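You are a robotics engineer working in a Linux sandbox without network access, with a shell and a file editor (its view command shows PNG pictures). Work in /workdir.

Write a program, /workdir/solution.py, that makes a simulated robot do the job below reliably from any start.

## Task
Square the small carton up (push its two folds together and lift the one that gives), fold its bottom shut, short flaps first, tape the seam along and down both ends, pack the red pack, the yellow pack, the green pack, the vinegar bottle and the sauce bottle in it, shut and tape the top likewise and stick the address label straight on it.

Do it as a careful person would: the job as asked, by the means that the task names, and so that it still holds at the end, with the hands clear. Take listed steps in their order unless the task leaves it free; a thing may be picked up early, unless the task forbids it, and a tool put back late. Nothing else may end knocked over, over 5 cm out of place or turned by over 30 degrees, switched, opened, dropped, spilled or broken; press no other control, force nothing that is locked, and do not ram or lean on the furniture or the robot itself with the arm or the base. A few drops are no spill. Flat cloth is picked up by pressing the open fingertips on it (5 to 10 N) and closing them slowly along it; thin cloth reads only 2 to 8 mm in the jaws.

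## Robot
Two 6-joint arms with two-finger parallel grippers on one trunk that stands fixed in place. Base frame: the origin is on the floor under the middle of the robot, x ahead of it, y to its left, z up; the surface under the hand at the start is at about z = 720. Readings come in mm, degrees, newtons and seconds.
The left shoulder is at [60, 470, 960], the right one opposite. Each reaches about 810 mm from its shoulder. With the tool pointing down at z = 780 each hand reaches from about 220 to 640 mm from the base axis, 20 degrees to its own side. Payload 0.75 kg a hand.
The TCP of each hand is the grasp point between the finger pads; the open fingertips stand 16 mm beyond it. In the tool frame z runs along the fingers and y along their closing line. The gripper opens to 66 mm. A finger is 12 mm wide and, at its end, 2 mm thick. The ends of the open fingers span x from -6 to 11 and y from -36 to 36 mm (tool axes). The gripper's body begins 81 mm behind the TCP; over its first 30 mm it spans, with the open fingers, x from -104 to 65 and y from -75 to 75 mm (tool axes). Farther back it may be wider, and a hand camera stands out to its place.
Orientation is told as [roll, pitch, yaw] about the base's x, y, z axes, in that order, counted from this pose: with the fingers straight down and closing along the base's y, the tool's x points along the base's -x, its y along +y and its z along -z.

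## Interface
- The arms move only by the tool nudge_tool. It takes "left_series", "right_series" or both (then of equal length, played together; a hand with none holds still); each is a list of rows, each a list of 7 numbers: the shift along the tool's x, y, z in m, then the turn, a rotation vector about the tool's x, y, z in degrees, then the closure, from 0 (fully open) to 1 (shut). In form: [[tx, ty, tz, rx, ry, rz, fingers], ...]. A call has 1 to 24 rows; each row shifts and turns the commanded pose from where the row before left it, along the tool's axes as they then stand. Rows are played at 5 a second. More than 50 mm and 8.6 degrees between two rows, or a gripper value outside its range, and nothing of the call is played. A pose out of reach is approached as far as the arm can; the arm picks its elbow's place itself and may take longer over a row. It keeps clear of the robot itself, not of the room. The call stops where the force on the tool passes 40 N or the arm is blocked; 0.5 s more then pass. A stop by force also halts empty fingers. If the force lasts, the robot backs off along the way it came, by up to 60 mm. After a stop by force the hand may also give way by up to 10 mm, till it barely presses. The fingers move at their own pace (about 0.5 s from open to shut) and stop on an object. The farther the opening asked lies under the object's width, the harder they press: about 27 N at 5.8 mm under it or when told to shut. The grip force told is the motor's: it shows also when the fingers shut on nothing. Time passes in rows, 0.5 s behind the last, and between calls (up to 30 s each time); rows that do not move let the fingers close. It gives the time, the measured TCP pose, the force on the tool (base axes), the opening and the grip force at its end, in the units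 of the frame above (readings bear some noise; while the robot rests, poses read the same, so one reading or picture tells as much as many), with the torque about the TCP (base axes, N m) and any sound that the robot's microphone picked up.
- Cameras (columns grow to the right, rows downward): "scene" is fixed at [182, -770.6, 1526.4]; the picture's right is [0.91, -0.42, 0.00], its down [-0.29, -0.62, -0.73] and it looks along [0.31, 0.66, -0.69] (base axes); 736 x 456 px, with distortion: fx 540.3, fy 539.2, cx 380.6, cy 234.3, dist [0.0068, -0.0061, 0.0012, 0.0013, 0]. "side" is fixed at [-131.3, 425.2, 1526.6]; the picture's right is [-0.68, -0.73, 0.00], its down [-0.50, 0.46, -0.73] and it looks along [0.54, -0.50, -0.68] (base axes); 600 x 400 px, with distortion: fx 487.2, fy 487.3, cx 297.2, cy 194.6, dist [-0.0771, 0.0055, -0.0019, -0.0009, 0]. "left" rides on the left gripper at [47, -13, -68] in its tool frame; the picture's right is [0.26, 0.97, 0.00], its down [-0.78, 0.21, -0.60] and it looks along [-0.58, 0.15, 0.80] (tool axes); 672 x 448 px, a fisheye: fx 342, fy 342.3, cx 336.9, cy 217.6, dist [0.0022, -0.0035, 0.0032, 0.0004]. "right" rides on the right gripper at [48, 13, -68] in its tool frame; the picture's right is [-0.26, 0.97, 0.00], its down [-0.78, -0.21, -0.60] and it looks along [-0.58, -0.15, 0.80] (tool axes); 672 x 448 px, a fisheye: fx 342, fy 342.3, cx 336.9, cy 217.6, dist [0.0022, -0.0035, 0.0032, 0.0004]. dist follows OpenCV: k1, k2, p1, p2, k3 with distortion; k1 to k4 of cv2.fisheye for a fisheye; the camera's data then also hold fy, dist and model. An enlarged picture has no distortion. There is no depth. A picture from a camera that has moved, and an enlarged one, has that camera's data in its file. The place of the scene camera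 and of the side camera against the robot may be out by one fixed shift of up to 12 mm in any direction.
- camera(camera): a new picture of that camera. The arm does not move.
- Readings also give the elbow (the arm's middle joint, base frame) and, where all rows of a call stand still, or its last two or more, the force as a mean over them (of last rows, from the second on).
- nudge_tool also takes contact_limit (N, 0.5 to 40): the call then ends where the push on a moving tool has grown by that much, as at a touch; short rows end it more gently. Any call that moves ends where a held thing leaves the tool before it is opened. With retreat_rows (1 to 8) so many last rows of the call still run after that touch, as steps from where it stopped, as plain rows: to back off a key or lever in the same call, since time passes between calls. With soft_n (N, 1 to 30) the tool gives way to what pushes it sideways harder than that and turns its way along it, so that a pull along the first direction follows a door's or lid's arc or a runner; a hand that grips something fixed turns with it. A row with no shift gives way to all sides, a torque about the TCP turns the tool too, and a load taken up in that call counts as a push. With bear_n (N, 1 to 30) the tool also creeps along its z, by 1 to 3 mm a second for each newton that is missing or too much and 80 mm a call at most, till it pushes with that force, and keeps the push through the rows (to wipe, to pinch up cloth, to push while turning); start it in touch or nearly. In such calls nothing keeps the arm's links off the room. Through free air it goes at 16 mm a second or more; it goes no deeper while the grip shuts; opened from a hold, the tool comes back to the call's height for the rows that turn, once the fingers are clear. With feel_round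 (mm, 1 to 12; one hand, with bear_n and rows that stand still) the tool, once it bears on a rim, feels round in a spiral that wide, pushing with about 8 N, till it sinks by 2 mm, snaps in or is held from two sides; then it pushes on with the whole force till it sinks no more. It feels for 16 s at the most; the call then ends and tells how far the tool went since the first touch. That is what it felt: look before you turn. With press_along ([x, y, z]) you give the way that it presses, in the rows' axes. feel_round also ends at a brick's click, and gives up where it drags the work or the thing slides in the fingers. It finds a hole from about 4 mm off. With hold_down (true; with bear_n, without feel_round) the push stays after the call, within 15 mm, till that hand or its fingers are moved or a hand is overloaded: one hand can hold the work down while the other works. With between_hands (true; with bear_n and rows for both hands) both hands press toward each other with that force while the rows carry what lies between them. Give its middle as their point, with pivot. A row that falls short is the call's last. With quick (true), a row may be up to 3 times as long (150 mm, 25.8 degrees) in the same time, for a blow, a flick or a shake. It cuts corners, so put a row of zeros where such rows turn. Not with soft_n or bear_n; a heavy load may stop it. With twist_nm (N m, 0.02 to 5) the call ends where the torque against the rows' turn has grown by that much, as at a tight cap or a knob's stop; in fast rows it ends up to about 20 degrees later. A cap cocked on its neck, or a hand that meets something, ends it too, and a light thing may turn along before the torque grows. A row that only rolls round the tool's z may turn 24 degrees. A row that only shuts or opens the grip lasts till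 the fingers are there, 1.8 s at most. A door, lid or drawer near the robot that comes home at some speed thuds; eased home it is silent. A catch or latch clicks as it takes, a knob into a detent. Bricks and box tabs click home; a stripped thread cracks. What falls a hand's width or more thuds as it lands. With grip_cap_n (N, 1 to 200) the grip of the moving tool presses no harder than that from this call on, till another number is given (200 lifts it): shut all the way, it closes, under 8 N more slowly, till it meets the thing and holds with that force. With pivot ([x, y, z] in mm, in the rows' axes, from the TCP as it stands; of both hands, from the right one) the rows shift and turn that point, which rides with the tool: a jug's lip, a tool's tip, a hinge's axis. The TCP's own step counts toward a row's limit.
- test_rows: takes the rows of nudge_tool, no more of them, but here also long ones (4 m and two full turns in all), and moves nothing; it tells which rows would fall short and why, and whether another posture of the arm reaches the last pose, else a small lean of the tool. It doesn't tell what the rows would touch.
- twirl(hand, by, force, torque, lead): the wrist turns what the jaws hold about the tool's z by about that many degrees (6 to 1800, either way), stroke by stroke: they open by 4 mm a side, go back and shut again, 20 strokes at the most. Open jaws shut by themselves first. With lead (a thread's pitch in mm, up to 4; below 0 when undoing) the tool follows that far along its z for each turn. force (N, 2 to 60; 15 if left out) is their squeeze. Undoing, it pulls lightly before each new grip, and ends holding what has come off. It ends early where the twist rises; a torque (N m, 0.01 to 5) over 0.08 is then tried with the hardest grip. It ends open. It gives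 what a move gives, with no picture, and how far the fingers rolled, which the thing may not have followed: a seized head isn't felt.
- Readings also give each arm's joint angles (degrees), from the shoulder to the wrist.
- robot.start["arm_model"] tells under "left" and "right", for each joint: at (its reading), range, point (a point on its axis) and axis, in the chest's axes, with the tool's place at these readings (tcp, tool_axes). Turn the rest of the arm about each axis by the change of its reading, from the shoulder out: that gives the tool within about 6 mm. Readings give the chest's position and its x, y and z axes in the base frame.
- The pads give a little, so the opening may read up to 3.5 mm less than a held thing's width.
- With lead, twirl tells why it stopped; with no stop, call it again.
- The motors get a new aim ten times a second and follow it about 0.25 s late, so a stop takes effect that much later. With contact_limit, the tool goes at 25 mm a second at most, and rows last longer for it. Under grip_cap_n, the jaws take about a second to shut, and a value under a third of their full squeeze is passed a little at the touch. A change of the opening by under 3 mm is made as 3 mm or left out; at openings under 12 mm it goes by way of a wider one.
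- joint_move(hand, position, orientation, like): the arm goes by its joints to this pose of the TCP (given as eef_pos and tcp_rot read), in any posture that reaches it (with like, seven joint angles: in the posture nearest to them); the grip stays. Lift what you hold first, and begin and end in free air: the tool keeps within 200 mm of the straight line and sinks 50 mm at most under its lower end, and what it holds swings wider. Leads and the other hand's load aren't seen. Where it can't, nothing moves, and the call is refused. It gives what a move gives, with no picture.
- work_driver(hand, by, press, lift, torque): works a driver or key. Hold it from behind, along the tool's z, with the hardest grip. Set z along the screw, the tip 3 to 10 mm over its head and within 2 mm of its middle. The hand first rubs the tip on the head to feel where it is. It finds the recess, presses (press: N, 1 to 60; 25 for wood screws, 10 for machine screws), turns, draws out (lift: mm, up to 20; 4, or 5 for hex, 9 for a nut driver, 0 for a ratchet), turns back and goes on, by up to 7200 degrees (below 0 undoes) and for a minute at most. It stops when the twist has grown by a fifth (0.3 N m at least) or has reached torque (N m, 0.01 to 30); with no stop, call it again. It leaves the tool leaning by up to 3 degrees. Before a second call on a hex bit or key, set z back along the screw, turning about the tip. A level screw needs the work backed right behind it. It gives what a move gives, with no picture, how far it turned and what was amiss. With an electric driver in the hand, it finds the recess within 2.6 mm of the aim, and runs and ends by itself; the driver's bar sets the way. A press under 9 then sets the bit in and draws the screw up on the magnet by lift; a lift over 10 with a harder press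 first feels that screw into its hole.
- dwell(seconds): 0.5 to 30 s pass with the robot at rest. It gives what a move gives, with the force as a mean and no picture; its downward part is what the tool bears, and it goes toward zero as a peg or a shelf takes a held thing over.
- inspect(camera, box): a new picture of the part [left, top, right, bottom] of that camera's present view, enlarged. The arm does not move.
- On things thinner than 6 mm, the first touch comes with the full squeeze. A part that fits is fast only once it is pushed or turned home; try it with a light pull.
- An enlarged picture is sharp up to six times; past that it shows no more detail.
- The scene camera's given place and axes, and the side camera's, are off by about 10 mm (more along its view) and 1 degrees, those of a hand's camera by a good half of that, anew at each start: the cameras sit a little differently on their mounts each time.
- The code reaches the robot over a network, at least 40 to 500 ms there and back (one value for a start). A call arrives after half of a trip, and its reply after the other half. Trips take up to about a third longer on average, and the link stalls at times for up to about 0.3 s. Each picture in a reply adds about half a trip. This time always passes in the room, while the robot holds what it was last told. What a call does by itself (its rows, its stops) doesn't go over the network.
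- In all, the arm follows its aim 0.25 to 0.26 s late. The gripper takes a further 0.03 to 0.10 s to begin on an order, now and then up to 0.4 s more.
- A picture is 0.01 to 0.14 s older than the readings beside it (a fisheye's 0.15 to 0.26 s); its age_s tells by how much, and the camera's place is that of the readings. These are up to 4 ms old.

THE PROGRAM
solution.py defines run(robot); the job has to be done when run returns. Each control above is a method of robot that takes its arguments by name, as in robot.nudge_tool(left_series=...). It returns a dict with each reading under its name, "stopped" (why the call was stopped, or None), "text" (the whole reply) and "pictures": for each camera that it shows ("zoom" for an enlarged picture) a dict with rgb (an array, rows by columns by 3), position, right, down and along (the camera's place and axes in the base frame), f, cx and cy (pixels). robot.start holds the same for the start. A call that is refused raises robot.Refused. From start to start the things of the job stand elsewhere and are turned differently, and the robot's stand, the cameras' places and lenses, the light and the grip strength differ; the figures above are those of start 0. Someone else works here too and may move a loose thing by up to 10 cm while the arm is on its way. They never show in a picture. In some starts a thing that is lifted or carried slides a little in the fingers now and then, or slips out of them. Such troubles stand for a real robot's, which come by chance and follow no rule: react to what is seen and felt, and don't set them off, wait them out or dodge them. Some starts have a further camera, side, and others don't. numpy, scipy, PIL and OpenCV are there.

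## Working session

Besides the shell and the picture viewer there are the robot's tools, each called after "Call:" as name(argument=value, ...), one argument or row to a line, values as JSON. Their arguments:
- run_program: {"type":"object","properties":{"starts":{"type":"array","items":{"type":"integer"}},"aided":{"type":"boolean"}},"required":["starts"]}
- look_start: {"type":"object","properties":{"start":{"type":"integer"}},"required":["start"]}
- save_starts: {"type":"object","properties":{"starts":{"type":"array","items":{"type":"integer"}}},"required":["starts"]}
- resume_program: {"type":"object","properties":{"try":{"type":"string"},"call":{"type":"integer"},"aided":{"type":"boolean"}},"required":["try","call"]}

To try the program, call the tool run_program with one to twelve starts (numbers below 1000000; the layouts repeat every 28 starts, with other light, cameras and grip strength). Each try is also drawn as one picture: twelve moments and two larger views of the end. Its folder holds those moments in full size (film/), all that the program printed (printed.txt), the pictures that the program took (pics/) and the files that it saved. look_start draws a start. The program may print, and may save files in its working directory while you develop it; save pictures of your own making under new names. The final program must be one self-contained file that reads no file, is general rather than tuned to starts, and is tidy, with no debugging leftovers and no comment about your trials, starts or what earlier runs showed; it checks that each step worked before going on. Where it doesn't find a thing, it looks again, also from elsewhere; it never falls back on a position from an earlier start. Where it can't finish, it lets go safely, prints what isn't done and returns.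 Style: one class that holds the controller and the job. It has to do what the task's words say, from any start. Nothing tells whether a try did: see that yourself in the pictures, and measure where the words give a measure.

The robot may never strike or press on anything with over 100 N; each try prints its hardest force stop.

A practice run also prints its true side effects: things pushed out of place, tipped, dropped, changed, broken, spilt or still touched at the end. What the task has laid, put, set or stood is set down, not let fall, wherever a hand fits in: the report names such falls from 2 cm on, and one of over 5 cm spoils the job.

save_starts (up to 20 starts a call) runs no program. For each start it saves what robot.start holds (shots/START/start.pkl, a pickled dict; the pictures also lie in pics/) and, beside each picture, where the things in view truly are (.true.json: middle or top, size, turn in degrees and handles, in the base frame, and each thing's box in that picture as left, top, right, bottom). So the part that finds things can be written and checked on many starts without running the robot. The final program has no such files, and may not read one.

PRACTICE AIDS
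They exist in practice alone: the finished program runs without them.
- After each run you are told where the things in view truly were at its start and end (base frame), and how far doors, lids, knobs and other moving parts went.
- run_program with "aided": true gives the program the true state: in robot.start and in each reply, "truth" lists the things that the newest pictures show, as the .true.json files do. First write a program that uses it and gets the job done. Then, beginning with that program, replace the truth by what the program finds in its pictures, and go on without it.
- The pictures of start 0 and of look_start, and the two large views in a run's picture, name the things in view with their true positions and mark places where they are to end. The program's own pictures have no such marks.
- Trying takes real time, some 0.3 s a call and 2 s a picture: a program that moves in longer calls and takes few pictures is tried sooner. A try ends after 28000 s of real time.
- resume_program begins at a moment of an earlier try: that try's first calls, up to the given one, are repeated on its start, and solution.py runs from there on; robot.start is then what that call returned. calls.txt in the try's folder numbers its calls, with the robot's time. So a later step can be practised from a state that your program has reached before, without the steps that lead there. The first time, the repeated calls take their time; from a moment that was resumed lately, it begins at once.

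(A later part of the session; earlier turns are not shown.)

Call:
run_program(
  starts=[224,225,226,227,228,229,230,231,232,233,234,235],
)

```text
start 224: the program ran to its end; ended at 1640 s after 1039 calls; force stops 0; side effects: none; picture: runs/109_start224/film.png
truly, at the start (base frame, mm): small carton middle [460.0, -76.0, 722.0], turned -87.0 degrees; red pack middle [355.0, 174.0, 782.0], turned -14.0 degrees; small carton inside top [398.0, -80.0, 798.0], turned -87.0 degrees; yellow pack middle [370.0, 247.0, 782.0], turned -11.0 degrees; green pack middle [384.0, 321.0, 782.0], turned -8.0 degrees; vinegar bottle middle [454.0, 185.0, 772.0], turned -11.0 degrees; sauce bottle middle [472.0, 274.0, 772.0], turned -11.0 degrees; address label middle [460.0, -409.0, 795.0], turned -84.0 degrees; small carton left bottom flap middle [356.0, -47.0, 728.0], turned to 0.0 degrees (shut 90.0, open 0.0); small carton front bottom flap middle [354.0, -82.0, 722.0], turned to 0.0 degrees (shut 90.0, open 0.0); sampler tray middle [409.0, 240.0, 727.0], turned -11.0 degrees; small carton back bottom flap middle [363.0, -232.0, 731.0], turned to 0.0 degrees (shut 90.0, open 0.0); small carton left wall middle [458.0, -41.0, 728.0], turned to 2.0 degrees (shut 90.0, open 0.0); small carton right bottom flap middle [369.0, -267.0, 724.0], turned to -0.0 degrees (shut 90.0, open 0.0); small carton back wall middle [469.0, -226.0, 731.0], turned to 178.0 degrees (shut 90.0, open 0.0); small carton left top flap middle [560.0, -35.0, 728.0], turned to 0.0 degrees (shut 90.0, open 0.0)
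truly, at the end (base frame, mm): small carton middle [433.0, -102.0, 790.0], turned -42.0 degrees; red pack middle [333.0, -133.0, 783.0], turned 41.0 degrees; small carton inside top [382.0, -160.0, 728.0], turned -42.0 degrees; yellow pack middle [374.0, -167.0, 780.0], turned 46.0 degrees; green pack middle [413.0, -202.0, 783.0], turned 53.0 degrees; vinegar bottle middle [400.0, -111.0, 769.0], turned -82.0 degrees; sauce bottle middle [430.0, -134.0, 769.0], turned 164.0 degrees; address label middle [407.0, -137.0, 860.0], turned 49.0 degrees; small carton back top flap middle [357.0, -190.0, 858.0], turned to 90.1 degrees (shut 90.0, open 0.0); small carton right top flap middle [437.0, -210.0, 854.0], turned to 89.8 degrees (shut 90.0, open 0.0); small carton back wall middle [331.0, -218.0, 790.0], turned to 90.6 degrees (shut 90.0, open 0.0); small carton front top flap middle [407.0, -131.0, 858.0], turned to 90.1 degrees (shut 90.0, open 0.0); small carton left top flap middle [327.0, -111.0, 854.0], turned to 89.8 degrees (shut 90.0, open 0.0); small carton right wall middle [465.0, -235.0, 790.0], turned to 89.4 degrees (shut 90.0, open 0.0); label feeder middle [486.0, -406.0, 757.0], turned -84.0 degrees; sampler tray middle [409.0, 240.0, 727.0], turned -11.0 degrees
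truly, parts that move: small carton left bottom flap turns from 90 (shut) to 0 (open) degrees: 0 at the start, 0 to 100.1 on the way, 89.7 at the end; small carton front bottom flap turns from 90 (shut) to 0 (open) degrees: 0 at the start, 0 to 90.3 on the way, 90 at the end; small carton back bottom flap turns from 90 (shut) to 0 (open) degrees: 0 at the start, 0 to 90.3 on the way, 90 at the end; small carton left wall turns from 90 (shut) to 0 (open) degrees: 2 at the start, 2 to 135 on the way, 89.4 at the end; small carton right bottom flap turns from 90 (shut) to 0 (open) degrees: -0 at the start, -0 to 99.3 on the way, 89.7 at the end; small carton back wall turns from 90 (shut) to 0 (open) degrees: 178 at the start, 45 to 178 on the way, 90.6 at the end; small carton left top flap turns from 90 (shut) to 0 (open) degrees: 0 at the start, 0 to 98.6 on the way, 89.8 at the end; bench scale tare button slides from 0 (shut) to 2 (open) mm: -0 at the start, -0 to -0 on the way, -0 at the end
Trouble in taping the top: a move ended early (stopped in row 4 (right hand): the held thing left the tool; the commanded pose is now the measured one)
The carton is packed, taped and labelled.

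start 225: the program ran to its end; ended at 2069 s after 1098 calls; force stops 0; side effects: none; picture: runs/109_start225/film.png
truly, at the start (base frame, mm): small carton middle [424.0, 18.0, 722.0], turned -83.0 degrees; red pack middle [563.0, 334.0, 782.0], turned 107.0 degrees; small carton inside top [362.0, 11.0, 798.0], turned -83.0 degrees; yellow pack middle [493.0, 308.0, 782.0], turned 110.0 degrees; green pack middle [422.0, 283.0, 782.0], turned 113.0 degrees; vinegar bottle middle [503.0, 413.0, 772.0], turned 110.0 degrees; sauce bottle middle [418.0, 382.0, 772.0], turned 110.0 degrees; address label middle [459.0, -331.0, 795.0], turned -83.0 degrees; small carton left bottom flap middle [318.0, 41.0, 728.0], turned to 0.0 degrees (shut 90.0, open 0.0); small carton front bottom flap middle [318.0, 6.0, 722.0], turned to 0.0 degrees (shut 90.0, open 0.0); small carton left wall middle [420.0, 53.0, 728.0], turned to 2.0 degrees (shut 90.0, open 0.0); small carton back bottom flap middle [336.0, -143.0, 731.0], turned to 0.0 degrees (shut 90.0, open 0.0); small carton back wall middle [441.0, -131.0, 731.0], turned to 178.0 degrees (shut 90.0, open 0.0); small carton right bottom flap middle [344.0, -178.0, 724.0], turned to -0.0 degrees (shut 90.0, open 0.0); small carton right wall middle [446.0, -166.0, 724.0], turned to 2.0 degrees (shut 90.0, open 0.0); small carton left top flap middle [522.0, 65.0, 728.0], turned to 0.0 degrees (shut 90.0, open 0.0)
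truly, at the end (base frame, mm): small carton middle [403.0, -31.0, 790.0], turned -41.0 degrees; red pack middle [305.0, -61.0, 783.0], turned -137.0 degrees; small carton inside top [352.0, -88.0, 728.0], turned -41.0 degrees; yellow pack middle [344.0, -94.0, 780.0], turned -131.0 degrees; green pack middle [382.0, -131.0, 783.0], turned -127.0 degrees; sauce bottle middle [401.0, -62.0, 769.0], turned 160.0 degrees; address label middle [377.0, -65.0, 860.0], turned 49.0 degrees; small carton back top flap middle [327.0, -118.0, 858.0], turned to 90.2 degrees (shut 90.0, open 0.0); small carton right top flap middle [408.0, -137.0, 854.0], turned to 89.8 degrees (shut 90.0, open 0.0); small carton back wall middle [302.0, -146.0, 790.0], turned to 90.2 degrees (shut 90.0, open 0.0); small carton right wall middle [436.0, -162.0, 790.0], turned to 89.8 degrees (shut 90.0, open 0.0); label feeder middle [485.0, -328.0, 757.0], turned -83.0 degrees; small carton front top flap middle [378.0, -59.0, 858.0], turned to 90.2 degrees (shut 90.0, open 0.0); small carton left top flap middle [297.0, -40.0, 854.0], turned to 89.8 degrees (shut 90.0, open 0.0); sampler tray middle [479.0, 346.0, 727.0], turned 110.0 degrees; red tape gun middle [509.0, -467.0, 749.0], turned 10.0 degrees
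truly, parts that move: small carton left bottom flap turns from 90 (shut) to 0 (open) degrees: 0 at the start, 0 to 99.7 on the way, 89.7 at the end; small carton front bottom flap turns from 90 (shut) to 0 (open) degrees: 0 at the start, 0 to 90.3 on the way, 90 at the end; small carton left wall turns from 90 (shut) to 0 (open) degrees: 2 at the start, 2 to 135 on the way, 89.8 at the end; small carton back bottom flap turns from 90 (shut) to 0 (open) degrees: 0 at the start, 0 to 90.3 on the way, 90 at the end; small carton back wall turns from 90 (shut) to 0 (open) degrees: 178 at the start, 45 to 178 on the way, 90.2 at the end; small carton right bottom flap turns from 90 (shut) to 0 (open) degrees: -0 at the start, -0 to 100 on the way, 89.7 at the end; small carton right wall turns from 90 (shut) to 0 (open) degrees: 2 at the start, 2 to 135 on the way, 89.8 at the end; small carton left top flap turns from 90 (shut) to 0 (open) degrees: 0 at the start, 0 to 98.8 on the way, 89.8 at the end
The carton is packed, taped and labelled.

start 226: the program ran to its end; ended at 1582 s after 1097 calls; force stops 0; side effects: none; picture: runs/109_start226/film.png
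truly, at the start (base frame, mm): small carton middle [447.0, -24.0, 722.0], turned -80.0 degrees; red pack middle [625.0, 317.0, 782.0], turned 148.0 degrees; small carton inside top [386.0, -35.0, 798.0], turned -80.0 degrees; yellow pack middle [589.0, 252.0, 782.0], turned 151.0 degrees; green pack middle [553.0, 186.0, 782.0], turned 154.0 degrees; vinegar bottle middle [528.0, 337.0, 772.0], turned 151.0 degrees; sauce bottle middle [484.0, 258.0, 772.0], turned 151.0 degrees; address label middle [553.0, -359.0, 795.0], turned -77.0 degrees; small carton left bottom flap middle [340.0, -8.0, 728.0], turned to 0.0 degrees (shut 90.0, open 0.0); small carton front bottom flap middle [343.0, -43.0, 722.0], turned to 0.0 degrees (shut 90.0, open 0.0); small carton back bottom flap middle [369.0, -191.0, 731.0], turned to 0.0 degrees (shut 90.0, open 0.0); small carton left wall middle [441.0, 10.0, 728.0], turned to 2.0 degrees (shut 90.0, open 0.0); small carton back wall middle [473.0, -172.0, 731.0], turned to 178.0 degrees (shut 90.0, open 0.0); small carton right bottom flap middle [379.0, -224.0, 724.0], turned to -0.0 degrees (shut 90.0, open 0.0); small carton right wall middle [480.0, -207.0, 724.0], turned to 2.0 degrees (shut 90.0, open 0.0); sampler tray middle [554.0, 271.0, 727.0], turned 151.0 degrees
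truly, at the end (base frame, mm): small carton middle [437.0, -89.0, 790.0], turned -40.0 degrees; red pack middle [339.0, -120.0, 783.0], turned 43.0 degrees; small carton inside top [388.0, -148.0, 728.0], turned -40.0 degrees; yellow pack middle [378.0, -154.0, 780.0], turned 51.0 degrees; green pack middle [419.0, -190.0, 783.0], turned -127.0 degrees; vinegar bottle middle [409.0, -98.0, 771.0], turned 167.0 degrees; sauce bottle middle [438.0, -117.0, 769.0], turned -160.0 degrees; address label middle [371.0, -176.0, 860.0], turned 52.0 degrees; small carton back top flap middle [364.0, -178.0, 858.0], turned to 90.1 degrees (shut 90.0, open 0.0); small carton right top flap middle [445.0, -195.0, 854.0], turned to 89.8 degrees (shut 90.0, open 0.0); small carton back wall middle [339.0, -207.0, 790.0], turned to 90.2 degrees (shut 90.0, open 0.0); small carton front top flap middle [413.0, -118.0, 858.0], turned to 90.1 degrees (shut 90.0, open 0.0); small carton left top flap middle [332.0, -101.0, 854.0], turned to 89.8 degrees (shut 90.0, open 0.0); small carton right wall middle [474.0, -220.0, 790.0], turned to 89.8 degrees (shut 90.0, open 0.0); small carton left wall middle [302.0, -76.0, 790.0], turned to 89.8 degrees (shut 90.0, open 0.0); small carton back bottom flap middle [364.0, -178.0, 722.0], turned to 90.0 degrees (shut 90.0, open 0.0)
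truly, parts that move: small carton left bottom flap turns from 90 (shut) to 0 (open) degrees: 0 at the start, 0 to 101.3 on the way, 89.7 at the end; small carton front bottom flap turns from 90 (shut) to 0 (open) degrees: 0 at the start, -1.3 to 90.3 on the way, 90 at the end; small carton back bottom flap turns from 90 (shut) to 0 (open) degrees: 0 at the start, -1.5 to 90.3 on the way, 90 at the end; small carton left wall turns from 90 (shut) to 0 (open) degrees: 2 at the start, 2 to 135 on the way, 89.8 at the end; small carton back wall turns from 90 (shut) to 0 (open) degrees: 178 at the start, 45 to 178 on the way, 90.2 at the end; small carton right bottom flap turns from 90 (shut) to 0 (open) degrees: -0 at the start, -0 to 99.8 on the way, 89.7 at the end; small carton right wall turns from 90 (shut) to 0 (open) degrees: 2 at the start, 2 to 135 on the way, 89.8 at the end; bench scale tare button slides from 0 (shut) to 2 (open) mm: -0 at the start, -0 to -0 on the way, -0 at the end
Trouble in taping the bottom: a move ended early (stopped in row 1 (right hand): the held thing left the tool; the commanded pose is now the measured one)
Trouble in taping the bottom: a move ended early (stopped in row 7 (right hand): the held thing left the tool; the commanded pose is now the measured one)
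The carton is packed, taped and labelled.

start 227: the program ran to its end; ended at 1560 s after 1025 calls; force stops 0; side effects: none; picture: runs/109_start227/film.png
truly, at the start (base frame, mm): small carton middle [424.0, -32.0, 722.0], turned -83.0 degrees; red pack middle [249.0, 310.0, 782.0], turned -82.0 degrees; small carton inside top [362.0, -39.0, 798.0], turned -83.0 degrees; yellow pack middle [322.0, 324.0, 782.0], turned -79.0 degrees; green pack middle [396.0, 339.0, 782.0], turned -76.0 degrees; vinegar bottle middle [297.0, 222.0, 772.0], turned -79.0 degrees; sauce bottle middle [385.0, 240.0, 772.0], turned -79.0 degrees; address label middle [459.0, -381.0, 795.0], turned -83.0 degrees; small carton left bottom flap middle [318.0, -9.0, 728.0], turned to 0.0 degrees (shut 90.0, open 0.0); small carton front bottom flap middle [318.0, -44.0, 722.0], turned to 0.0 degrees (shut 90.0, open 0.0); small carton left wall middle [420.0, 3.0, 728.0], turned to 2.0 degrees (shut 90.0, open 0.0); small carton back bottom flap middle [336.0, -193.0, 731.0], turned to 0.0 degrees (shut 90.0, open 0.0); small carton back wall middle [441.0, -181.0, 731.0], turned to 178.0 degrees (shut 90.0, open 0.0); small carton left top flap middle [522.0, 15.0, 728.0], turned to 0.0 degrees (shut 90.0, open 0.0); sampler tray middle [330.0, 285.0, 727.0], turned -79.0 degrees; small carton front top flap middle [530.0, -20.0, 722.0], turned to 0.0 degrees (shut 90.0, open 0.0)
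truly, at the end (base frame, mm): small carton middle [421.0, -89.0, 790.0], turned -40.0 degrees; red pack middle [328.0, -120.0, 783.0], turned -136.0 degrees; small carton inside top [372.0, -148.0, 728.0], turned -40.0 degrees; yellow pack middle [369.0, -156.0, 780.0], turned -130.0 degrees; green pack middle [406.0, -190.0, 783.0], turned 54.0 degrees; vinegar bottle middle [392.0, -99.0, 771.0], turned -174.0 degrees; sauce bottle middle [421.0, -119.0, 769.0], turned 1.0 degrees; address label middle [400.0, -127.0, 860.0], turned 50.0 degrees; small carton back top flap middle [349.0, -179.0, 858.0], turned to 90.2 degrees (shut 90.0, open 0.0); small carton back wall middle [324.0, -208.0, 790.0], turned to 91.1 degrees (shut 90.0, open 0.0); small carton front top flap middle [397.0, -118.0, 858.0], turned to 90.2 degrees (shut 90.0, open 0.0); small carton left top flap middle [317.0, -101.0, 854.0], turned to 89.9 degrees (shut 90.0, open 0.0); sampler tray middle [330.0, 285.0, 727.0], turned -79.0 degrees; label feeder middle [485.0, -378.0, 757.0], turned -83.0 degrees; small carton left wall middle [287.0, -76.0, 790.0], turned to 88.9 degrees (shut 90.0, open 0.0); small carton back bottom flap middle [349.0, -179.0, 722.0], turned to 90.0 degrees (shut 90.0, open 0.0)
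truly, parts that move: small carton left bottom flap turns from 90 (shut) to 0 (open) degrees: 0 at the start, 0 to 98.8 on the way, 89.7 at the end; small carton front bottom flap turns from 90 (shut) to 0 (open) degrees: 0 at the start, 0 to 90.3 on the way, 90 at the end; small carton left wall turns from 90 (shut) to 0 (open) degrees: 2 at the start, 2 to 135 on the way, 88.9 at the end; small carton back bottom flap turns from 90 (shut) to 0 (open) degrees: 0 at the start, 0 to 90.3 on the way, 90 at the end; small carton back wall turns from 90 (shut) to 0 (open) degrees: 178 at the start, 45 to 178 on the way, 91.1 at the end; small carton left top flap turns from 90 (shut) to 0 (open) degrees: 0 at the start, 0 to 98.7 on the way, 89.9 at the end; small carton front top flap turns from 90 (shut) to 0 (open) degrees: 0 at the start, 0 to 90.3 on the way, 90.2 at the end; small carton right bottom flap turns from 90 (shut) to 0 (open) degrees: -0 at the start, -0 to 100 on the way, 89.7 at the end
The carton is packed, taped and labelled.

start 228: the program ran to its end; ended at 1527 s after 1078 calls; force stops 0; side effects: none; picture: runs/109_start228/film.png
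truly, at the start (base frame, mm): small carton middle [386.0, -14.0, 722.0], turned -86.0 degrees; red pack middle [443.0, 307.0, 782.0], turned -105.0 degrees; small carton inside top [324.0, -18.0, 798.0], turned -86.0 degrees; yellow pack middle [516.0, 291.0, 782.0], turned -102.0 degrees; green pack middle [590.0, 275.0, 782.0], turned -99.0 degrees; vinegar bottle middle [452.0, 207.0, 772.0], turned -102.0 degrees; sauce bottle middle [540.0, 189.0, 772.0], turned -102.0 degrees; address label middle [433.0, -372.0, 795.0], turned -75.0 degrees; small carton back wall middle [396.0, -163.0, 731.0], turned to 178.0 degrees (shut 90.0, open 0.0); small carton back bottom flap middle [289.0, -170.0, 731.0], turned to 0.0 degrees (shut 90.0, open 0.0); small carton front bottom flap middle [280.0, -20.0, 722.0], turned to 0.0 degrees (shut 90.0, open 0.0); small carton left wall middle [384.0, 21.0, 728.0], turned to 2.0 degrees (shut 90.0, open 0.0); small carton left bottom flap middle [282.0, 15.0, 728.0], turned to 0.0 degrees (shut 90.0, open 0.0); small carton back top flap middle [502.0, -157.0, 731.0], turned to 0.0 degrees (shut 90.0, open 0.0); small carton front top flap middle [492.0, -7.0, 722.0], turned to 0.0 degrees (shut 90.0, open 0.0); small carton left top flap middle [486.0, 28.0, 728.0], turned to 0.0 degrees (shut 90.0, open 0.0)
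truly, at the end (base frame, mm): small carton middle [420.0, -71.0, 790.0], turned -41.0 degrees; red pack middle [323.0, -103.0, 783.0], turned -136.0 degrees; small carton inside top [370.0, -129.0, 728.0], turned -41.0 degrees; yellow pack middle [360.0, -138.0, 780.0], turned -129.0 degrees; green pack middle [400.0, -176.0, 783.0], turned 53.0 degrees; vinegar bottle middle [390.0, -80.0, 771.0], turned 65.0 degrees; sauce bottle middle [417.0, -102.0, 769.0], turned 37.0 degrees; address label middle [353.0, -156.0, 860.0], turned 48.0 degrees; small carton back top flap middle [345.0, -158.0, 858.0], turned to 90.1 degrees (shut 90.0, open 0.0); small carton back wall middle [320.0, -187.0, 790.0], turned to 90.3 degrees (shut 90.0, open 0.0); small carton front top flap middle [395.0, -100.0, 858.0], turned to 90.1 degrees (shut 90.0, open 0.0); small carton left top flap middle [314.0, -81.0, 854.0], turned to 89.8 degrees (shut 90.0, open 0.0); label feeder middle [458.0, -365.0, 757.0], turned -75.0 degrees; small carton right wall middle [454.0, -203.0, 790.0], turned to 89.7 degrees (shut 90.0, open 0.0); small carton back bottom flap middle [345.0, -158.0, 722.0], turned to 90.0 degrees (shut 90.0, open 0.0); small carton left wall middle [285.0, -56.0, 790.0], turned to 89.7 degrees (shut 90.0, open 0.0)
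truly, parts that move: small carton back wall turns from 90 (shut) to 0 (open) degrees: 178 at the start, 45 to 178 on the way, 90.3 at the end; small carton back bottom flap turns from 90 (shut) to 0 (open) degrees: 0 at the start, 0 to 90.4 on the way, 90 at the end; small carton front bottom flap turns from 90 (shut) to 0 (open) degrees: 0 at the start, 0 to 90.3 on the way, 90 at the end; small carton left wall turns from 90 (shut) to 0 (open) degrees: 2 at the start, 2 to 135 on the way, 89.7 at the end; small carton left bottom flap turns from 90 (shut) to 0 (open) degrees: 0 at the start, 0 to 100.2 on the way, 89.7 at the end; small carton back top flap turns from 90 (shut) to 0 (open) degrees: 0 at the start, 0 to 90.3 on the way, 90.1 at the end; small carton front top flap turns from 90 (shut) to 0 (open) degrees: 0 at the start, 0 to 90.4 on the way, 90.1 at the end; small carton left top flap turns from 90 (shut) to 0 (open) degrees: 0 at the start, 0 to 101.7 on the way, 89.8 at the end
The carton is packed, taped and labelled.

start 229: the program ran to its end; ended at 1485 s after 1051 calls; force stops 0; side effects: none; picture: runs/109_start229/film.png
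truly, at the start (base frame, mm): small carton middle [375.0, -38.0, 722.0], turned -95.0 degrees; red pack middle [297.0, 286.0, 782.0], turned -91.0 degrees; small carton inside top [314.0, -32.0, 798.0], turned -95.0 degrees; yellow pack middle [372.0, 289.0, 782.0], turned -88.0 degrees; green pack middle [447.0, 291.0, 782.0], turned -85.0 degrees; vinegar bottle middle [330.0, 192.0, 772.0], turned -88.0 degrees; sauce bottle middle [420.0, 195.0, 772.0], turned -88.0 degrees; address label middle [337.0, -377.0, 795.0], turned -80.0 degrees; small carton back wall middle [362.0, -187.0, 731.0], turned to 178.0 degrees (shut 90.0, open 0.0); small carton back bottom flap middle [256.0, -177.0, 731.0], turned to 0.0 degrees (shut 90.0, open 0.0); small carton left wall middle [379.0, -3.0, 728.0], turned to 2.0 degrees (shut 90.0, open 0.0); small carton front bottom flap middle [270.0, -28.0, 722.0], turned to 0.0 degrees (shut 90.0, open 0.0); small carton left bottom flap middle [277.0, 7.0, 728.0], turned to 0.0 degrees (shut 90.0, open 0.0); small carton right bottom flap middle [256.0, -213.0, 724.0], turned to -0.0 degrees (shut 90.0, open 0.0); small carton back top flap middle [468.0, -197.0, 731.0], turned to 0.0 degrees (shut 90.0, open 0.0); small carton front top flap middle [481.0, -48.0, 722.0], turned to 0.0 degrees (shut 90.0, open 0.0)
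truly, at the end (base frame, mm): small carton middle [437.0, -72.0, 790.0], turned -62.0 degrees; red pack middle [339.0, -64.0, 783.0], turned -162.0 degrees; small carton inside top [369.0, -108.0, 728.0], turned -62.0 degrees; yellow pack middle [362.0, -111.0, 780.0], turned -152.0 degrees; green pack middle [384.0, -160.0, 783.0], turned 31.0 degrees; vinegar bottle middle [412.0, -67.0, 771.0], turned -152.0 degrees; sauce bottle middle [428.0, -98.0, 769.0], turned -149.0 degrees; address label middle [340.0, -122.0, 860.0], turned 28.0 degrees; small carton right top flap middle [403.0, -174.0, 854.0], turned to 89.8 degrees (shut 90.0, open 0.0); small carton back top flap middle [336.0, -127.0, 858.0], turned to 90.1 degrees (shut 90.0, open 0.0); label feeder middle [363.0, -371.0, 757.0], turned -81.0 degrees; small carton right wall middle [421.0, -208.0, 790.0], turned to 89.1 degrees (shut 90.0, open 0.0); small carton front top flap middle [403.0, -90.0, 858.0], turned to 90.1 degrees (shut 90.0, open 0.0); small carton back wall middle [302.0, -145.0, 790.0], turned to 90.9 degrees (shut 90.0, open 0.0); sampler tray middle [373.0, 249.0, 727.0], turned -88.0 degrees; small carton left top flap middle [336.0, -43.0, 854.0], turned to 89.8 degrees (shut 90.0, open 0.0)
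truly, parts that move: small carton back wall turns from 90 (shut) to 0 (open) degrees: 178 at the start, 45 to 178 on the way, 90.9 at the end; small carton back bottom flap turns from 90 (shut) to 0 (open) degrees: 0 at the start, 0 to 90.3 on the way, 90 at the end; small carton left wall turns from 90 (shut) to 0 (open) degrees: 2 at the start, 2 to 135 on the way, 89.1 at the end; small carton front bottom flap turns from 90 (shut) to 0 (open) degrees: 0 at the start, 0 to 90.3 on the way, 90 at the end; small carton left bottom flap turns from 90 (shut) to 0 (open) degrees: 0 at the start, 0 to 102.6 on the way, 89.7 at the end; small carton right bottom flap turns from 90 (shut) to 0 (open) degrees: -0 at the start, -0 to 99.3 on the way, 89.7 at the end; small carton back top flap turns from 90 (shut) to 0 (open) degrees: 0 at the start, 0 to 90.3 on the way, 90.1 at the end; small carton front top flap turns from 90 (shut) to 0 (open) degrees: 0 at the start, 0 to 90.3 on the way, 90.1 at the end
The carton is packed, taped and labelled.

start 230: the program ran to its end; ended at 1709 s after 1051 calls; force stops 0; side effects: none; picture: runs/109_start230/film.png
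truly, at the start (base frame, mm): small carton middle [433.0, -18.0, 722.0], turned -73.0 degrees; red pack middle [505.0, 275.0, 782.0], turned 81.0 degrees; small carton inside top [373.0, -36.0, 798.0], turned -73.0 degrees; yellow pack middle [431.0, 282.0, 782.0], turned 84.0 degrees; green pack middle [356.0, 289.0, 782.0], turned 87.0 degrees; vinegar bottle middle [485.0, 372.0, 772.0], turned 84.0 degrees; sauce bottle middle [395.0, 381.0, 772.0], turned 84.0 degrees; address label middle [558.0, -375.0, 795.0], turned -93.0 degrees; small carton left bottom flap middle [325.0, -14.0, 728.0], turned to 0.0 degrees (shut 90.0, open 0.0); small carton front bottom flap middle [331.0, -49.0, 722.0], turned to 0.0 degrees (shut 90.0, open 0.0); sampler tray middle [434.0, 322.0, 727.0], turned 84.0 degrees; small carton left wall middle [423.0, 15.0, 728.0], turned to 2.0 degrees (shut 90.0, open 0.0); small carton back bottom flap middle [374.0, -192.0, 731.0], turned to 0.0 degrees (shut 90.0, open 0.0); small carton back wall middle [476.0, -162.0, 731.0], turned to 178.0 degrees (shut 90.0, open 0.0); small carton left top flap middle [521.0, 45.0, 728.0], turned to 0.0 degrees (shut 90.0, open 0.0); small carton right wall middle [486.0, -196.0, 724.0], turned to 2.0 degrees (shut 90.0, open 0.0)
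truly, at the end (base frame, mm): small carton middle [437.0, -103.0, 790.0], turned -41.0 degrees; red pack middle [340.0, -133.0, 783.0], turned 48.0 degrees; small carton inside top [386.0, -161.0, 728.0], turned -41.0 degrees; yellow pack middle [381.0, -166.0, 780.0], turned 49.0 degrees; vinegar bottle middle [411.0, -108.0, 771.0], turned -105.0 degrees; address label middle [410.0, -144.0, 860.0], turned 49.0 degrees; small carton back top flap middle [362.0, -191.0, 858.0], turned to 90.1 degrees (shut 90.0, open 0.0); small carton right top flap middle [442.0, -210.0, 854.0], turned to 89.9 degrees (shut 90.0, open 0.0); small carton back wall middle [337.0, -220.0, 790.0], turned to 90.6 degrees (shut 90.0, open 0.0); small carton front top flap middle [412.0, -132.0, 858.0], turned to 90.2 degrees (shut 90.0, open 0.0); small carton left top flap middle [332.0, -113.0, 854.0], turned to 89.9 degrees (shut 90.0, open 0.0); small carton right wall middle [471.0, -235.0, 790.0], turned to 89.4 degrees (shut 90.0, open 0.0); sampler tray middle [434.0, 322.0, 727.0], turned 84.0 degrees; small carton left wall middle [303.0, -88.0, 790.0], turned to 89.4 degrees (shut 90.0, open 0.0); small carton back bottom flap middle [362.0, -191.0, 722.0], turned to 90.0 degrees (shut 90.0, open 0.0); label feeder middle [584.0, -376.0, 757.0], turned -93.0 degrees
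truly, parts that move: small carton left bottom flap turns from 90 (shut) to 0 (open) degrees: 0 at the start, 0 to 99.2 on the way, 89.7 at the end; small carton front bottom flap turns from 90 (shut) to 0 (open) degrees: 0 at the start, 0 to 90.3 on the way, 90 at the end; small carton left wall turns from 90 (shut) to 0 (open) degrees: 2 at the start, 2 to 135 on the way, 89.4 at the end; small carton back bottom flap turns from 90 (shut) to 0 (open) degrees: 0 at the start, 0 to 90.3 on the way, 90 at the end; small carton back wall turns from 90 (shut) to 0 (open) degrees: 178 at the start, 45 to 178 on the way, 90.6 at the end; small carton left top flap turns from 90 (shut) to 0 (open) degrees: 0 at the start, 0 to 102.3 on the way, 89.9 at the end; small carton right wall turns from 90 (shut) to 0 (open) degrees: 2 at the start, 2 to 135 on the way, 89.4 at the end; small carton back top flap turns from 90 (shut) to 0 (open) degrees: 0 at the start, -1.7 to 90.3 on the way, 90.1 at the end
The carton is packed, taped and labelled.

start 231: the program ran to its end; ended at 1441 s after 1038 calls; force stops 0; side effects: none; picture: runs/109_start231/film.png
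truly, at the start (base frame, mm): small carton middle [363.0, -38.0, 722.0], turned -64.0 degrees; red pack middle [360.0, 336.0, 782.0], turned -92.0 degrees; small carton inside top [307.0, -65.0, 798.0], turned -64.0 degrees; yellow pack middle [435.0, 338.0, 782.0], turned -89.0 degrees; green pack middle [510.0, 340.0, 782.0], turned -86.0 degrees; vinegar bottle middle [392.0, 242.0, 772.0], turned -89.0 degrees; sauce bottle middle [482.0, 244.0, 772.0], turned -89.0 degrees; address label middle [455.0, -364.0, 795.0], turned -87.0 degrees; small carton left bottom flap middle [255.0, -50.0, 728.0], turned to 0.0 degrees (shut 90.0, open 0.0); small carton front bottom flap middle [267.0, -84.0, 722.0], turned to 0.0 degrees (shut 90.0, open 0.0); small carton left wall middle [347.0, -6.0, 728.0], turned to 2.0 degrees (shut 90.0, open 0.0); small carton back bottom flap middle [332.0, -219.0, 731.0], turned to 0.0 degrees (shut 90.0, open 0.0); small carton back wall middle [428.0, -172.0, 731.0], turned to 178.0 degrees (shut 90.0, open 0.0); small carton left top flap middle [439.0, 39.0, 728.0], turned to 0.0 degrees (shut 90.0, open 0.0); small carton front top flap middle [458.0, 9.0, 722.0], turned to 0.0 degrees (shut 90.0, open 0.0); sampler tray middle [436.0, 298.0, 727.0], turned -89.0 degrees
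truly, at the end (base frame, mm): small carton middle [423.0, -81.0, 790.0], turned -42.0 degrees; red pack middle [322.0, -111.0, 783.0], turned -135.0 degrees; yellow pack middle [362.0, -146.0, 780.0], turned -131.0 degrees; green pack middle [405.0, -184.0, 783.0], turned 54.0 degrees; sauce bottle middle [417.0, -114.0, 769.0], turned -160.0 degrees; address label middle [399.0, -117.0, 860.0], turned 48.0 degrees; small carton back top flap middle [347.0, -169.0, 858.0], turned to 90.2 degrees (shut 90.0, open 0.0); small carton right top flap middle [427.0, -188.0, 854.0], turned to 89.9 degrees (shut 90.0, open 0.0); small carton back wall middle [322.0, -197.0, 790.0], turned to 90.8 degrees (shut 90.0, open 0.0); small carton front top flap middle [397.0, -110.0, 858.0], turned to 90.2 degrees (shut 90.0, open 0.0); small carton left top flap middle [317.0, -90.0, 854.0], turned to 89.9 degrees (shut 90.0, open 0.0); small carton right wall middle [456.0, -214.0, 790.0], turned to 89.2 degrees (shut 90.0, open 0.0); label feeder middle [481.0, -362.0, 757.0], turned -87.0 degrees; sampler tray middle [436.0, 298.0, 727.0], turned -89.0 degrees; small carton back bottom flap middle [347.0, -169.0, 722.0], turned to 90.0 degrees (shut 90.0, open 0.0); small carton left wall middle [288.0, -65.0, 790.0], turned to 89.2 degrees (shut 90.0, open 0.0)
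truly, parts that move: small carton left bottom flap turns from 90 (shut) to 0 (open) degrees: 0 at the start, 0 to 98.5 on the way, 89.7 at the end; small carton front bottom flap turns from 90 (shut) to 0 (open) degrees: 0 at the start, 0 to 90.3 on the way, 90 at the end; small carton left wall turns from 90 (shut) to 0 (open) degrees: 2 at the start, 2 to 135 on the way, 89.2 at the end; small carton back bottom flap turns from 90 (shut) to 0 (open) degrees: 0 at the start, 0 to 90.3 on the way, 90 at the end; small carton back wall turns from 90 (shut) to 0 (open) degrees: 178 at the start, 45 to 178 on the way, 90.8 at the end; small carton left top flap turns from 90 (shut) to 0 (open) degrees: 0 at the start, 0 to 100.8 on the way, 89.9 at the end; small carton front top flap turns from 90 (shut) to 0 (open) degrees: 0 at the start, 0 to 90.3 on the way, 90.2 at the end; small carton back top flap turns from 90 (shut) to 0 (open) degrees: 0 at the start, 0 to 90.4 on the way, 90.2 at the end
The carton is packed, taped and labelled.

start 232: the program ran to its end; ended at 1505 s after 1018 calls; force stops 0; side effects: none; picture: runs/109_start232/film.png
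truly, at the start (base frame, mm): small carton middle [384.0, -130.0, 722.0], turned -91.0 degrees; red pack middle [413.0, 198.0, 782.0], turned 138.0 degrees; small carton inside top [322.0, -129.0, 798.0], turned -91.0 degrees; yellow pack middle [365.0, 140.0, 782.0], turned 141.0 degrees; green pack middle [318.0, 81.0, 782.0], turned 144.0 degrees; vinegar bottle middle [320.0, 234.0, 772.0], turned 141.0 degrees; sauce bottle middle [263.0, 165.0, 772.0], turned 141.0 degrees; address label middle [387.0, -463.0, 795.0], turned -94.0 degrees; small carton left bottom flap middle [282.0, -93.0, 728.0], turned to 0.0 degrees (shut 90.0, open 0.0); small carton left wall middle [385.0, -95.0, 728.0], turned to 2.0 degrees (shut 90.0, open 0.0); sampler tray middle [334.0, 165.0, 727.0], turned 141.0 degrees; small carton front bottom flap middle [278.0, -129.0, 722.0], turned to 0.0 degrees (shut 90.0, open 0.0); small carton back bottom flap middle [276.0, -278.0, 731.0], turned to 0.0 degrees (shut 90.0, open 0.0); small carton back wall middle [383.0, -280.0, 731.0], turned to 178.0 degrees (shut 90.0, open 0.0); small carton left top flap middle [487.0, -96.0, 728.0], turned to 0.0 degrees (shut 90.0, open 0.0); small carton front top flap middle [491.0, -131.0, 722.0], turned to 0.0 degrees (shut 90.0, open 0.0)
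truly, at the end (base frame, mm): small carton middle [395.0, -127.0, 790.0], turned -45.0 degrees; red pack middle [295.0, -151.0, 783.0], turned -140.0 degrees; small carton inside top [340.0, -181.0, 728.0], turned -45.0 degrees; yellow pack middle [332.0, -188.0, 780.0], turned -135.0 degrees; green pack middle [369.0, -226.0, 783.0], turned 48.0 degrees; vinegar bottle middle [365.0, -133.0, 771.0], turned 95.0 degrees; sauce bottle middle [389.0, -160.0, 769.0], turned 126.0 degrees; address label middle [365.0, -159.0, 860.0], turned 45.0 degrees; small carton back top flap middle [313.0, -209.0, 858.0], turned to 90.2 degrees (shut 90.0, open 0.0); small carton right top flap middle [393.0, -233.0, 854.0], turned to 89.9 degrees (shut 90.0, open 0.0); small carton front top flap middle [368.0, -154.0, 858.0], turned to 90.2 degrees (shut 90.0, open 0.0); small carton back wall middle [287.0, -236.0, 790.0], turned to 90.4 degrees (shut 90.0, open 0.0); small carton left top flap middle [289.0, -129.0, 854.0], turned to 89.9 degrees (shut 90.0, open 0.0); small carton right wall middle [420.0, -260.0, 790.0], turned to 89.6 degrees (shut 90.0, open 0.0); label feeder middle [414.0, -465.0, 757.0], turned -94.0 degrees; small carton left wall middle [261.0, -102.0, 790.0], turned to 89.6 degrees (shut 90.0, open 0.0)
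truly, parts that move: small carton left bottom flap turns from 90 (shut) to 0 (open) degrees: 0 at the start, 0 to 100.4 on the way, 89.7 at the end; small carton left wall turns from 90 (shut) to 0 (open) degrees: 2 at the start, 2 to 135 on the way, 89.6 at the end; small carton front bottom flap turns from 90 (shut) to 0 (open) degrees: 0 at the start, 0 to 90.3 on the way, 90 at the end; small carton back bottom flap turns from 90 (shut) to 0 (open) degrees: 0 at the start, 0 to 90.3 on the way, 90 at the end; small carton back wall turns from 90 (shut) to 0 (open) degrees: 178 at the start, 45 to 178 on the way, 90.4 at the end; small carton left top flap turns from 90 (shut) to 0 (open) degrees: 0 at the start, 0 to 98.4 on the way, 89.9 at the end; small carton front top flap turns from 90 (shut) to 0 (open) degrees: 0 at the start, -0.3 to 90.3 on the way, 90.2 at the end; bench scale tare button slides from 0 (shut) to 2 (open) mm: -0 at the start, -0 to -0 on the way, -0 at the end
Trouble in packing the green pack: the green pack has been moved
The carton is packed, taped and labelled.

start 233: the program ran to its end; ended at 1867 s after 1038 calls; force stops 0; side effects: none; picture: runs/109_start233/film.png
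truly, at the start (base frame, mm): small carton middle [423.0, 68.0, 722.0], turned -89.0 degrees; red pack middle [397.0, 273.0, 782.0], turned 20.0 degrees; small carton inside top [361.0, 67.0, 798.0], turned -89.0 degrees; yellow pack middle [368.0, 342.0, 782.0], turned 23.0 degrees; green pack middle [339.0, 412.0, 782.0], turned 26.0 degrees; vinegar bottle middle [473.0, 337.0, 772.0], turned 23.0 degrees; sauce bottle middle [439.0, 420.0, 772.0], turned 23.0 degrees; address label middle [457.0, -312.0, 795.0], turned -85.0 degrees; small carton back bottom flap middle [319.0, -84.0, 731.0], turned to 0.0 degrees (shut 90.0, open 0.0); small carton front bottom flap middle [317.0, 66.0, 722.0], turned to 0.0 degrees (shut 90.0, open 0.0); small carton back wall middle [426.0, -82.0, 731.0], turned to 178.0 degrees (shut 90.0, open 0.0); small carton left bottom flap middle [320.0, 101.0, 728.0], turned to 0.0 degrees (shut 90.0, open 0.0); small carton left wall middle [422.0, 103.0, 728.0], turned to 2.0 degrees (shut 90.0, open 0.0); small carton back top flap middle [532.0, -80.0, 731.0], turned to 0.0 degrees (shut 90.0, open 0.0); small carton front top flap middle [529.0, 70.0, 722.0], turned to 0.0 degrees (shut 90.0, open 0.0); small carton left top flap middle [525.0, 105.0, 728.0], turned to 0.0 degrees (shut 90.0, open 0.0)
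truly, at the end (base frame, mm): small carton middle [427.0, -44.0, 790.0], turned -36.0 degrees; red pack middle [332.0, -82.0, 783.0], turned 46.0 degrees; small carton inside top [382.0, -106.0, 728.0], turned -36.0 degrees; yellow pack middle [373.0, -114.0, 780.0], turned 53.0 degrees; green pack middle [419.0, -144.0, 783.0], turned 56.0 degrees; vinegar bottle middle [400.0, -53.0, 771.0], turned 75.0 degrees; sauce bottle middle [426.0, -76.0, 769.0], turned -13.0 degrees; address label middle [407.0, -78.0, 860.0], turned 53.0 degrees; small carton back top flap middle [359.0, -137.0, 858.0], turned to 89.9 degrees (shut 90.0, open 0.0); small carton right top flap middle [441.0, -150.0, 854.0], turned to 89.9 degrees (shut 90.0, open 0.0); small carton back wall middle [336.0, -168.0, 790.0], turned to 90.2 degrees (shut 90.0, open 0.0); small carton front top flap middle [405.0, -75.0, 858.0], turned to 90.2 degrees (shut 90.0, open 0.0); small carton left top flap middle [323.0, -62.0, 854.0], turned to 89.9 degrees (shut 90.0, open 0.0); sampler tray middle [405.0, 358.0, 727.0], turned 23.0 degrees; label feeder middle [483.0, -310.0, 757.0], turned -85.0 degrees; small carton right wall middle [472.0, -172.0, 790.0], turned to 89.8 degrees (shut 90.0, open 0.0)
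truly, parts that move: small carton back bottom flap turns from 90 (shut) to 0 (open) degrees: 0 at the start, 0 to 90.3 on the way, 90 at the end; small carton front bottom flap turns from 90 (shut) to 0 (open) degrees: 0 at the start, 0 to 90.3 on the way, 90 at the end; small carton back wall turns from 90 (shut) to 0 (open) degrees: 178 at the start, 45 to 178 on the way, 90.2 at the end; small carton left bottom flap turns from 90 (shut) to 0 (open) degrees: 0 at the start, 0 to 99.7 on the way, 89.7 at the end; small carton left wall turns from 90 (shut) to 0 (open) degrees: 2 at the start, 2 to 135 on the way, 89.8 at the end; small carton back top flap turns from 90 (shut) to 0 (open) degrees: 0 at the start, -0.8 to 90.3 on the way, 89.9 at the end; small carton front top flap turns from 90 (shut) to 0 (open) degrees: 0 at the start, 0 to 90.3 on the way, 90.2 at the end; small carton left top flap turns from 90 (shut) to 0 (open) degrees: 0 at the start, 0 to 101.2 on the way, 89.9 at the end
The carton is packed, taped and labelled.

start 234: the program ran to its end; ended at 1923 s after 1042 calls; force stops 0; side effects: none; picture: runs/109_start234/film.png
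truly, at the start (base frame, mm): small carton middle [411.0, -46.0, 722.0], turned -72.0 degrees; red pack middle [439.0, 356.0, 782.0], turned -172.0 degrees; small carton inside top [352.0, -65.0, 798.0], turned -72.0 degrees; yellow pack middle [454.0, 282.0, 782.0], turned -169.0 degrees; green pack middle [469.0, 209.0, 782.0], turned -166.0 degrees; vinegar bottle middle [352.0, 308.0, 772.0], turned -169.0 degrees; sauce bottle middle [370.0, 219.0, 772.0], turned -169.0 degrees; address label middle [484.0, -364.0, 795.0], turned -73.0 degrees; small carton left bottom flap middle [303.0, -45.0, 728.0], turned to 0.0 degrees (shut 90.0, open 0.0); small carton left wall middle [400.0, -12.0, 728.0], turned to 2.0 degrees (shut 90.0, open 0.0); small carton front bottom flap middle [310.0, -79.0, 722.0], turned to 0.0 degrees (shut 90.0, open 0.0); small carton left top flap middle [497.0, 20.0, 728.0], turned to 0.0 degrees (shut 90.0, open 0.0); small carton back bottom flap middle [358.0, -222.0, 731.0], turned to 0.0 degrees (shut 90.0, open 0.0); small carton back wall middle [459.0, -188.0, 731.0], turned to 178.0 degrees (shut 90.0, open 0.0); small carton front top flap middle [512.0, -12.0, 722.0], turned to 0.0 degrees (shut 90.0, open 0.0); sampler tray middle [415.0, 275.0, 727.0], turned -169.0 degrees
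truly, at the end (base frame, mm): small carton middle [411.0, -78.0, 790.0], turned -42.0 degrees; red pack middle [315.0, -113.0, 783.0], turned -135.0 degrees; small carton inside top [360.0, -136.0, 728.0], turned -42.0 degrees; yellow pack middle [352.0, -144.0, 780.0], turned -131.0 degrees; green pack middle [391.0, -182.0, 783.0], turned 56.0 degrees; vinegar bottle middle [381.0, -85.0, 769.0], turned 91.0 degrees; sauce bottle middle [410.0, -109.0, 769.0], turned -177.0 degrees; address label middle [340.0, -164.0, 860.0], turned 48.0 degrees; small carton back top flap middle [339.0, -168.0, 858.0], turned to 90.0 degrees (shut 90.0, open 0.0); small carton right top flap middle [417.0, -187.0, 854.0], turned to 89.7 degrees (shut 90.0, open 0.0); small carton back wall middle [313.0, -197.0, 790.0], turned to 92.2 degrees (shut 90.0, open 0.0); small carton front top flap middle [386.0, -107.0, 858.0], turned to 90.0 degrees (shut 90.0, open 0.0); small carton left top flap middle [308.0, -88.0, 854.0], turned to 89.7 degrees (shut 90.0, open 0.0); small carton right wall middle [446.0, -212.0, 790.0], turned to 87.8 degrees (shut 90.0, open 0.0); sampler tray middle [415.0, 275.0, 727.0], turned -169.0 degrees; label feeder middle [508.0, -356.0, 757.0], turned -73.0 degrees
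truly, parts that move: small carton left bottom flap turns from 90 (shut) to 0 (open) degrees: 0 at the start, 0 to 98.3 on the way, 89.7 at the end; small carton left wall turns from 90 (shut) to 0 (open) degrees: 2 at the start, 2 to 135 on the way, 87.8 at the end; small carton front bottom flap turns from 90 (shut) to 0 (open) degrees: 0 at the start, -1.9 to 90.3 on the way, 90 at the end; small carton left top flap turns from 90 (shut) to 0 (open) degrees: 0 at the start, 0 to 98.2 on the way, 89.7 at the end; small carton back bottom flap turns from 90 (shut) to 0 (open) degrees: 0 at the start, -1.8 to 90.3 on the way, 90 at the end; small carton back wall turns from 90 (shut) to 0 (open) degrees: 178 at the start, 45 to 178 on the way, 92.2 at the end; small carton front top flap turns from 90 (shut) to 0 (open) degrees: 0 at the start, 0 to 90.3 on the way, 90 at the end; small carton right bottom flap turns from 90 (shut) to 0 (open) degrees: -0 at the start, -0 to 101.2 on the way, 89.7 at the end
The carton is packed, taped and labelled.

start 235: the program ran to its end; ended at 1568 s after 1050 calls; force stops 0; side effects: none; picture: runs/109_start235/film.png
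truly, at the start (base frame, mm): small carton middle [480.0, -29.0, 722.0], turned -87.0 degrees; red pack middle [507.0, 184.0, 782.0], turned -17.0 degrees; small carton inside top [418.0, -32.0, 798.0], turned -87.0 degrees; yellow pack middle [525.0, 257.0, 782.0], turned -14.0 degrees; green pack middle [544.0, 330.0, 782.0], turned -11.0 degrees; vinegar bottle middle [606.0, 190.0, 772.0], turned -14.0 degrees; sauce bottle middle [628.0, 277.0, 772.0], turned -14.0 degrees; address label middle [454.0, -372.0, 795.0], turned -85.0 degrees; small carton left bottom flap middle [376.0, 2.0, 728.0], turned to 0.0 degrees (shut 90.0, open 0.0); sampler tray middle [564.0, 247.0, 727.0], turned -14.0 degrees; small carton front bottom flap middle [374.0, -34.0, 722.0], turned to 0.0 degrees (shut 90.0, open 0.0); small carton left wall middle [478.0, 6.0, 728.0], turned to 2.0 degrees (shut 90.0, open 0.0); small carton back bottom flap middle [380.0, -183.0, 731.0], turned to 0.0 degrees (shut 90.0, open 0.0); small carton right bottom flap middle [386.0, -218.0, 724.0], turned to -0.0 degrees (shut 90.0, open 0.0); small carton left top flap middle [581.0, 11.0, 728.0], turned to 0.0 degrees (shut 90.0, open 0.0); small carton back wall middle [487.0, -179.0, 731.0], turned to 178.0 degrees (shut 90.0, open 0.0)
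truly, at the end (base frame, mm): small carton middle [447.0, -96.0, 790.0], turned -41.0 degrees; red pack middle [357.0, -111.0, 783.0], turned -115.0 degrees; small carton inside top [396.0, -154.0, 728.0], turned -41.0 degrees; yellow pack middle [388.0, -158.0, 780.0], turned -131.0 degrees; green pack middle [439.0, -190.0, 783.0], turned -144.0 degrees; vinegar bottle middle [418.0, -104.0, 771.0], turned -119.0 degrees; sauce bottle middle [445.0, -125.0, 769.0], turned -116.0 degrees; address label middle [420.0, -130.0, 860.0], turned 49.0 degrees; small carton back top flap middle [371.0, -183.0, 858.0], turned to 90.1 degrees (shut 90.0, open 0.0); small carton right top flap middle [451.0, -203.0, 854.0], turned to 89.8 degrees (shut 90.0, open 0.0); small carton back wall middle [346.0, -212.0, 790.0], turned to 90.3 degrees (shut 90.0, open 0.0); small carton left top flap middle [341.0, -105.0, 854.0], turned to 89.8 degrees (shut 90.0, open 0.0); small carton front top flap middle [422.0, -125.0, 858.0], turned to 90.1 degrees (shut 90.0, open 0.0); small carton right wall middle [480.0, -228.0, 790.0], turned to 89.7 degrees (shut 90.0, open 0.0); label feeder middle [480.0, -369.0, 757.0], turned -85.0 degrees; small carton left wall middle [312.0, -80.0, 790.0], turned to 89.7 degrees (shut 90.0, open 0.0)
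truly, parts that move: small carton left bottom flap turns from 90 (shut) to 0 (open) degrees: 0 at the start, 0 to 100.7 on the way, 89.7 at the end; small carton front bottom flap turns from 90 (shut) to 0 (open) degrees: 0 at the start, 0 to 90.3 on the way, 90 at the end; small carton left wall turns from 90 (shut) to 0 (open) degrees: 2 at the start, 2 to 135 on the way, 89.7 at the end; small carton back bottom flap turns from 90 (shut) to 0 (open) degrees: 0 at the start, 0 to 90.3 on the way, 90 at the end; small carton right bottom flap turns from 90 (shut) to 0 (open) degrees: -0 at the start, -0 to 99 on the way, 89.7 at the end; small carton left top flap turns from 90 (shut) to 0 (open) degrees: 0 at the start, 0 to 99.7 on the way, 89.8 at the end; small carton back wall turns from 90 (shut) to 0 (open) degrees: 178 at the start, 45 to 178 on the way, 90.3 at the end; bench scale tare button slides from 0 (shut) to 2 (open) mm: -0 at the start, -0 to -0 on the way, -0 at the end
Trouble in taping the top: a move ended early (stopped in row 7 (right hand): the held thing left the tool; the commanded pose is now the measured one)
The carton is packed, taped and labelled.
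```

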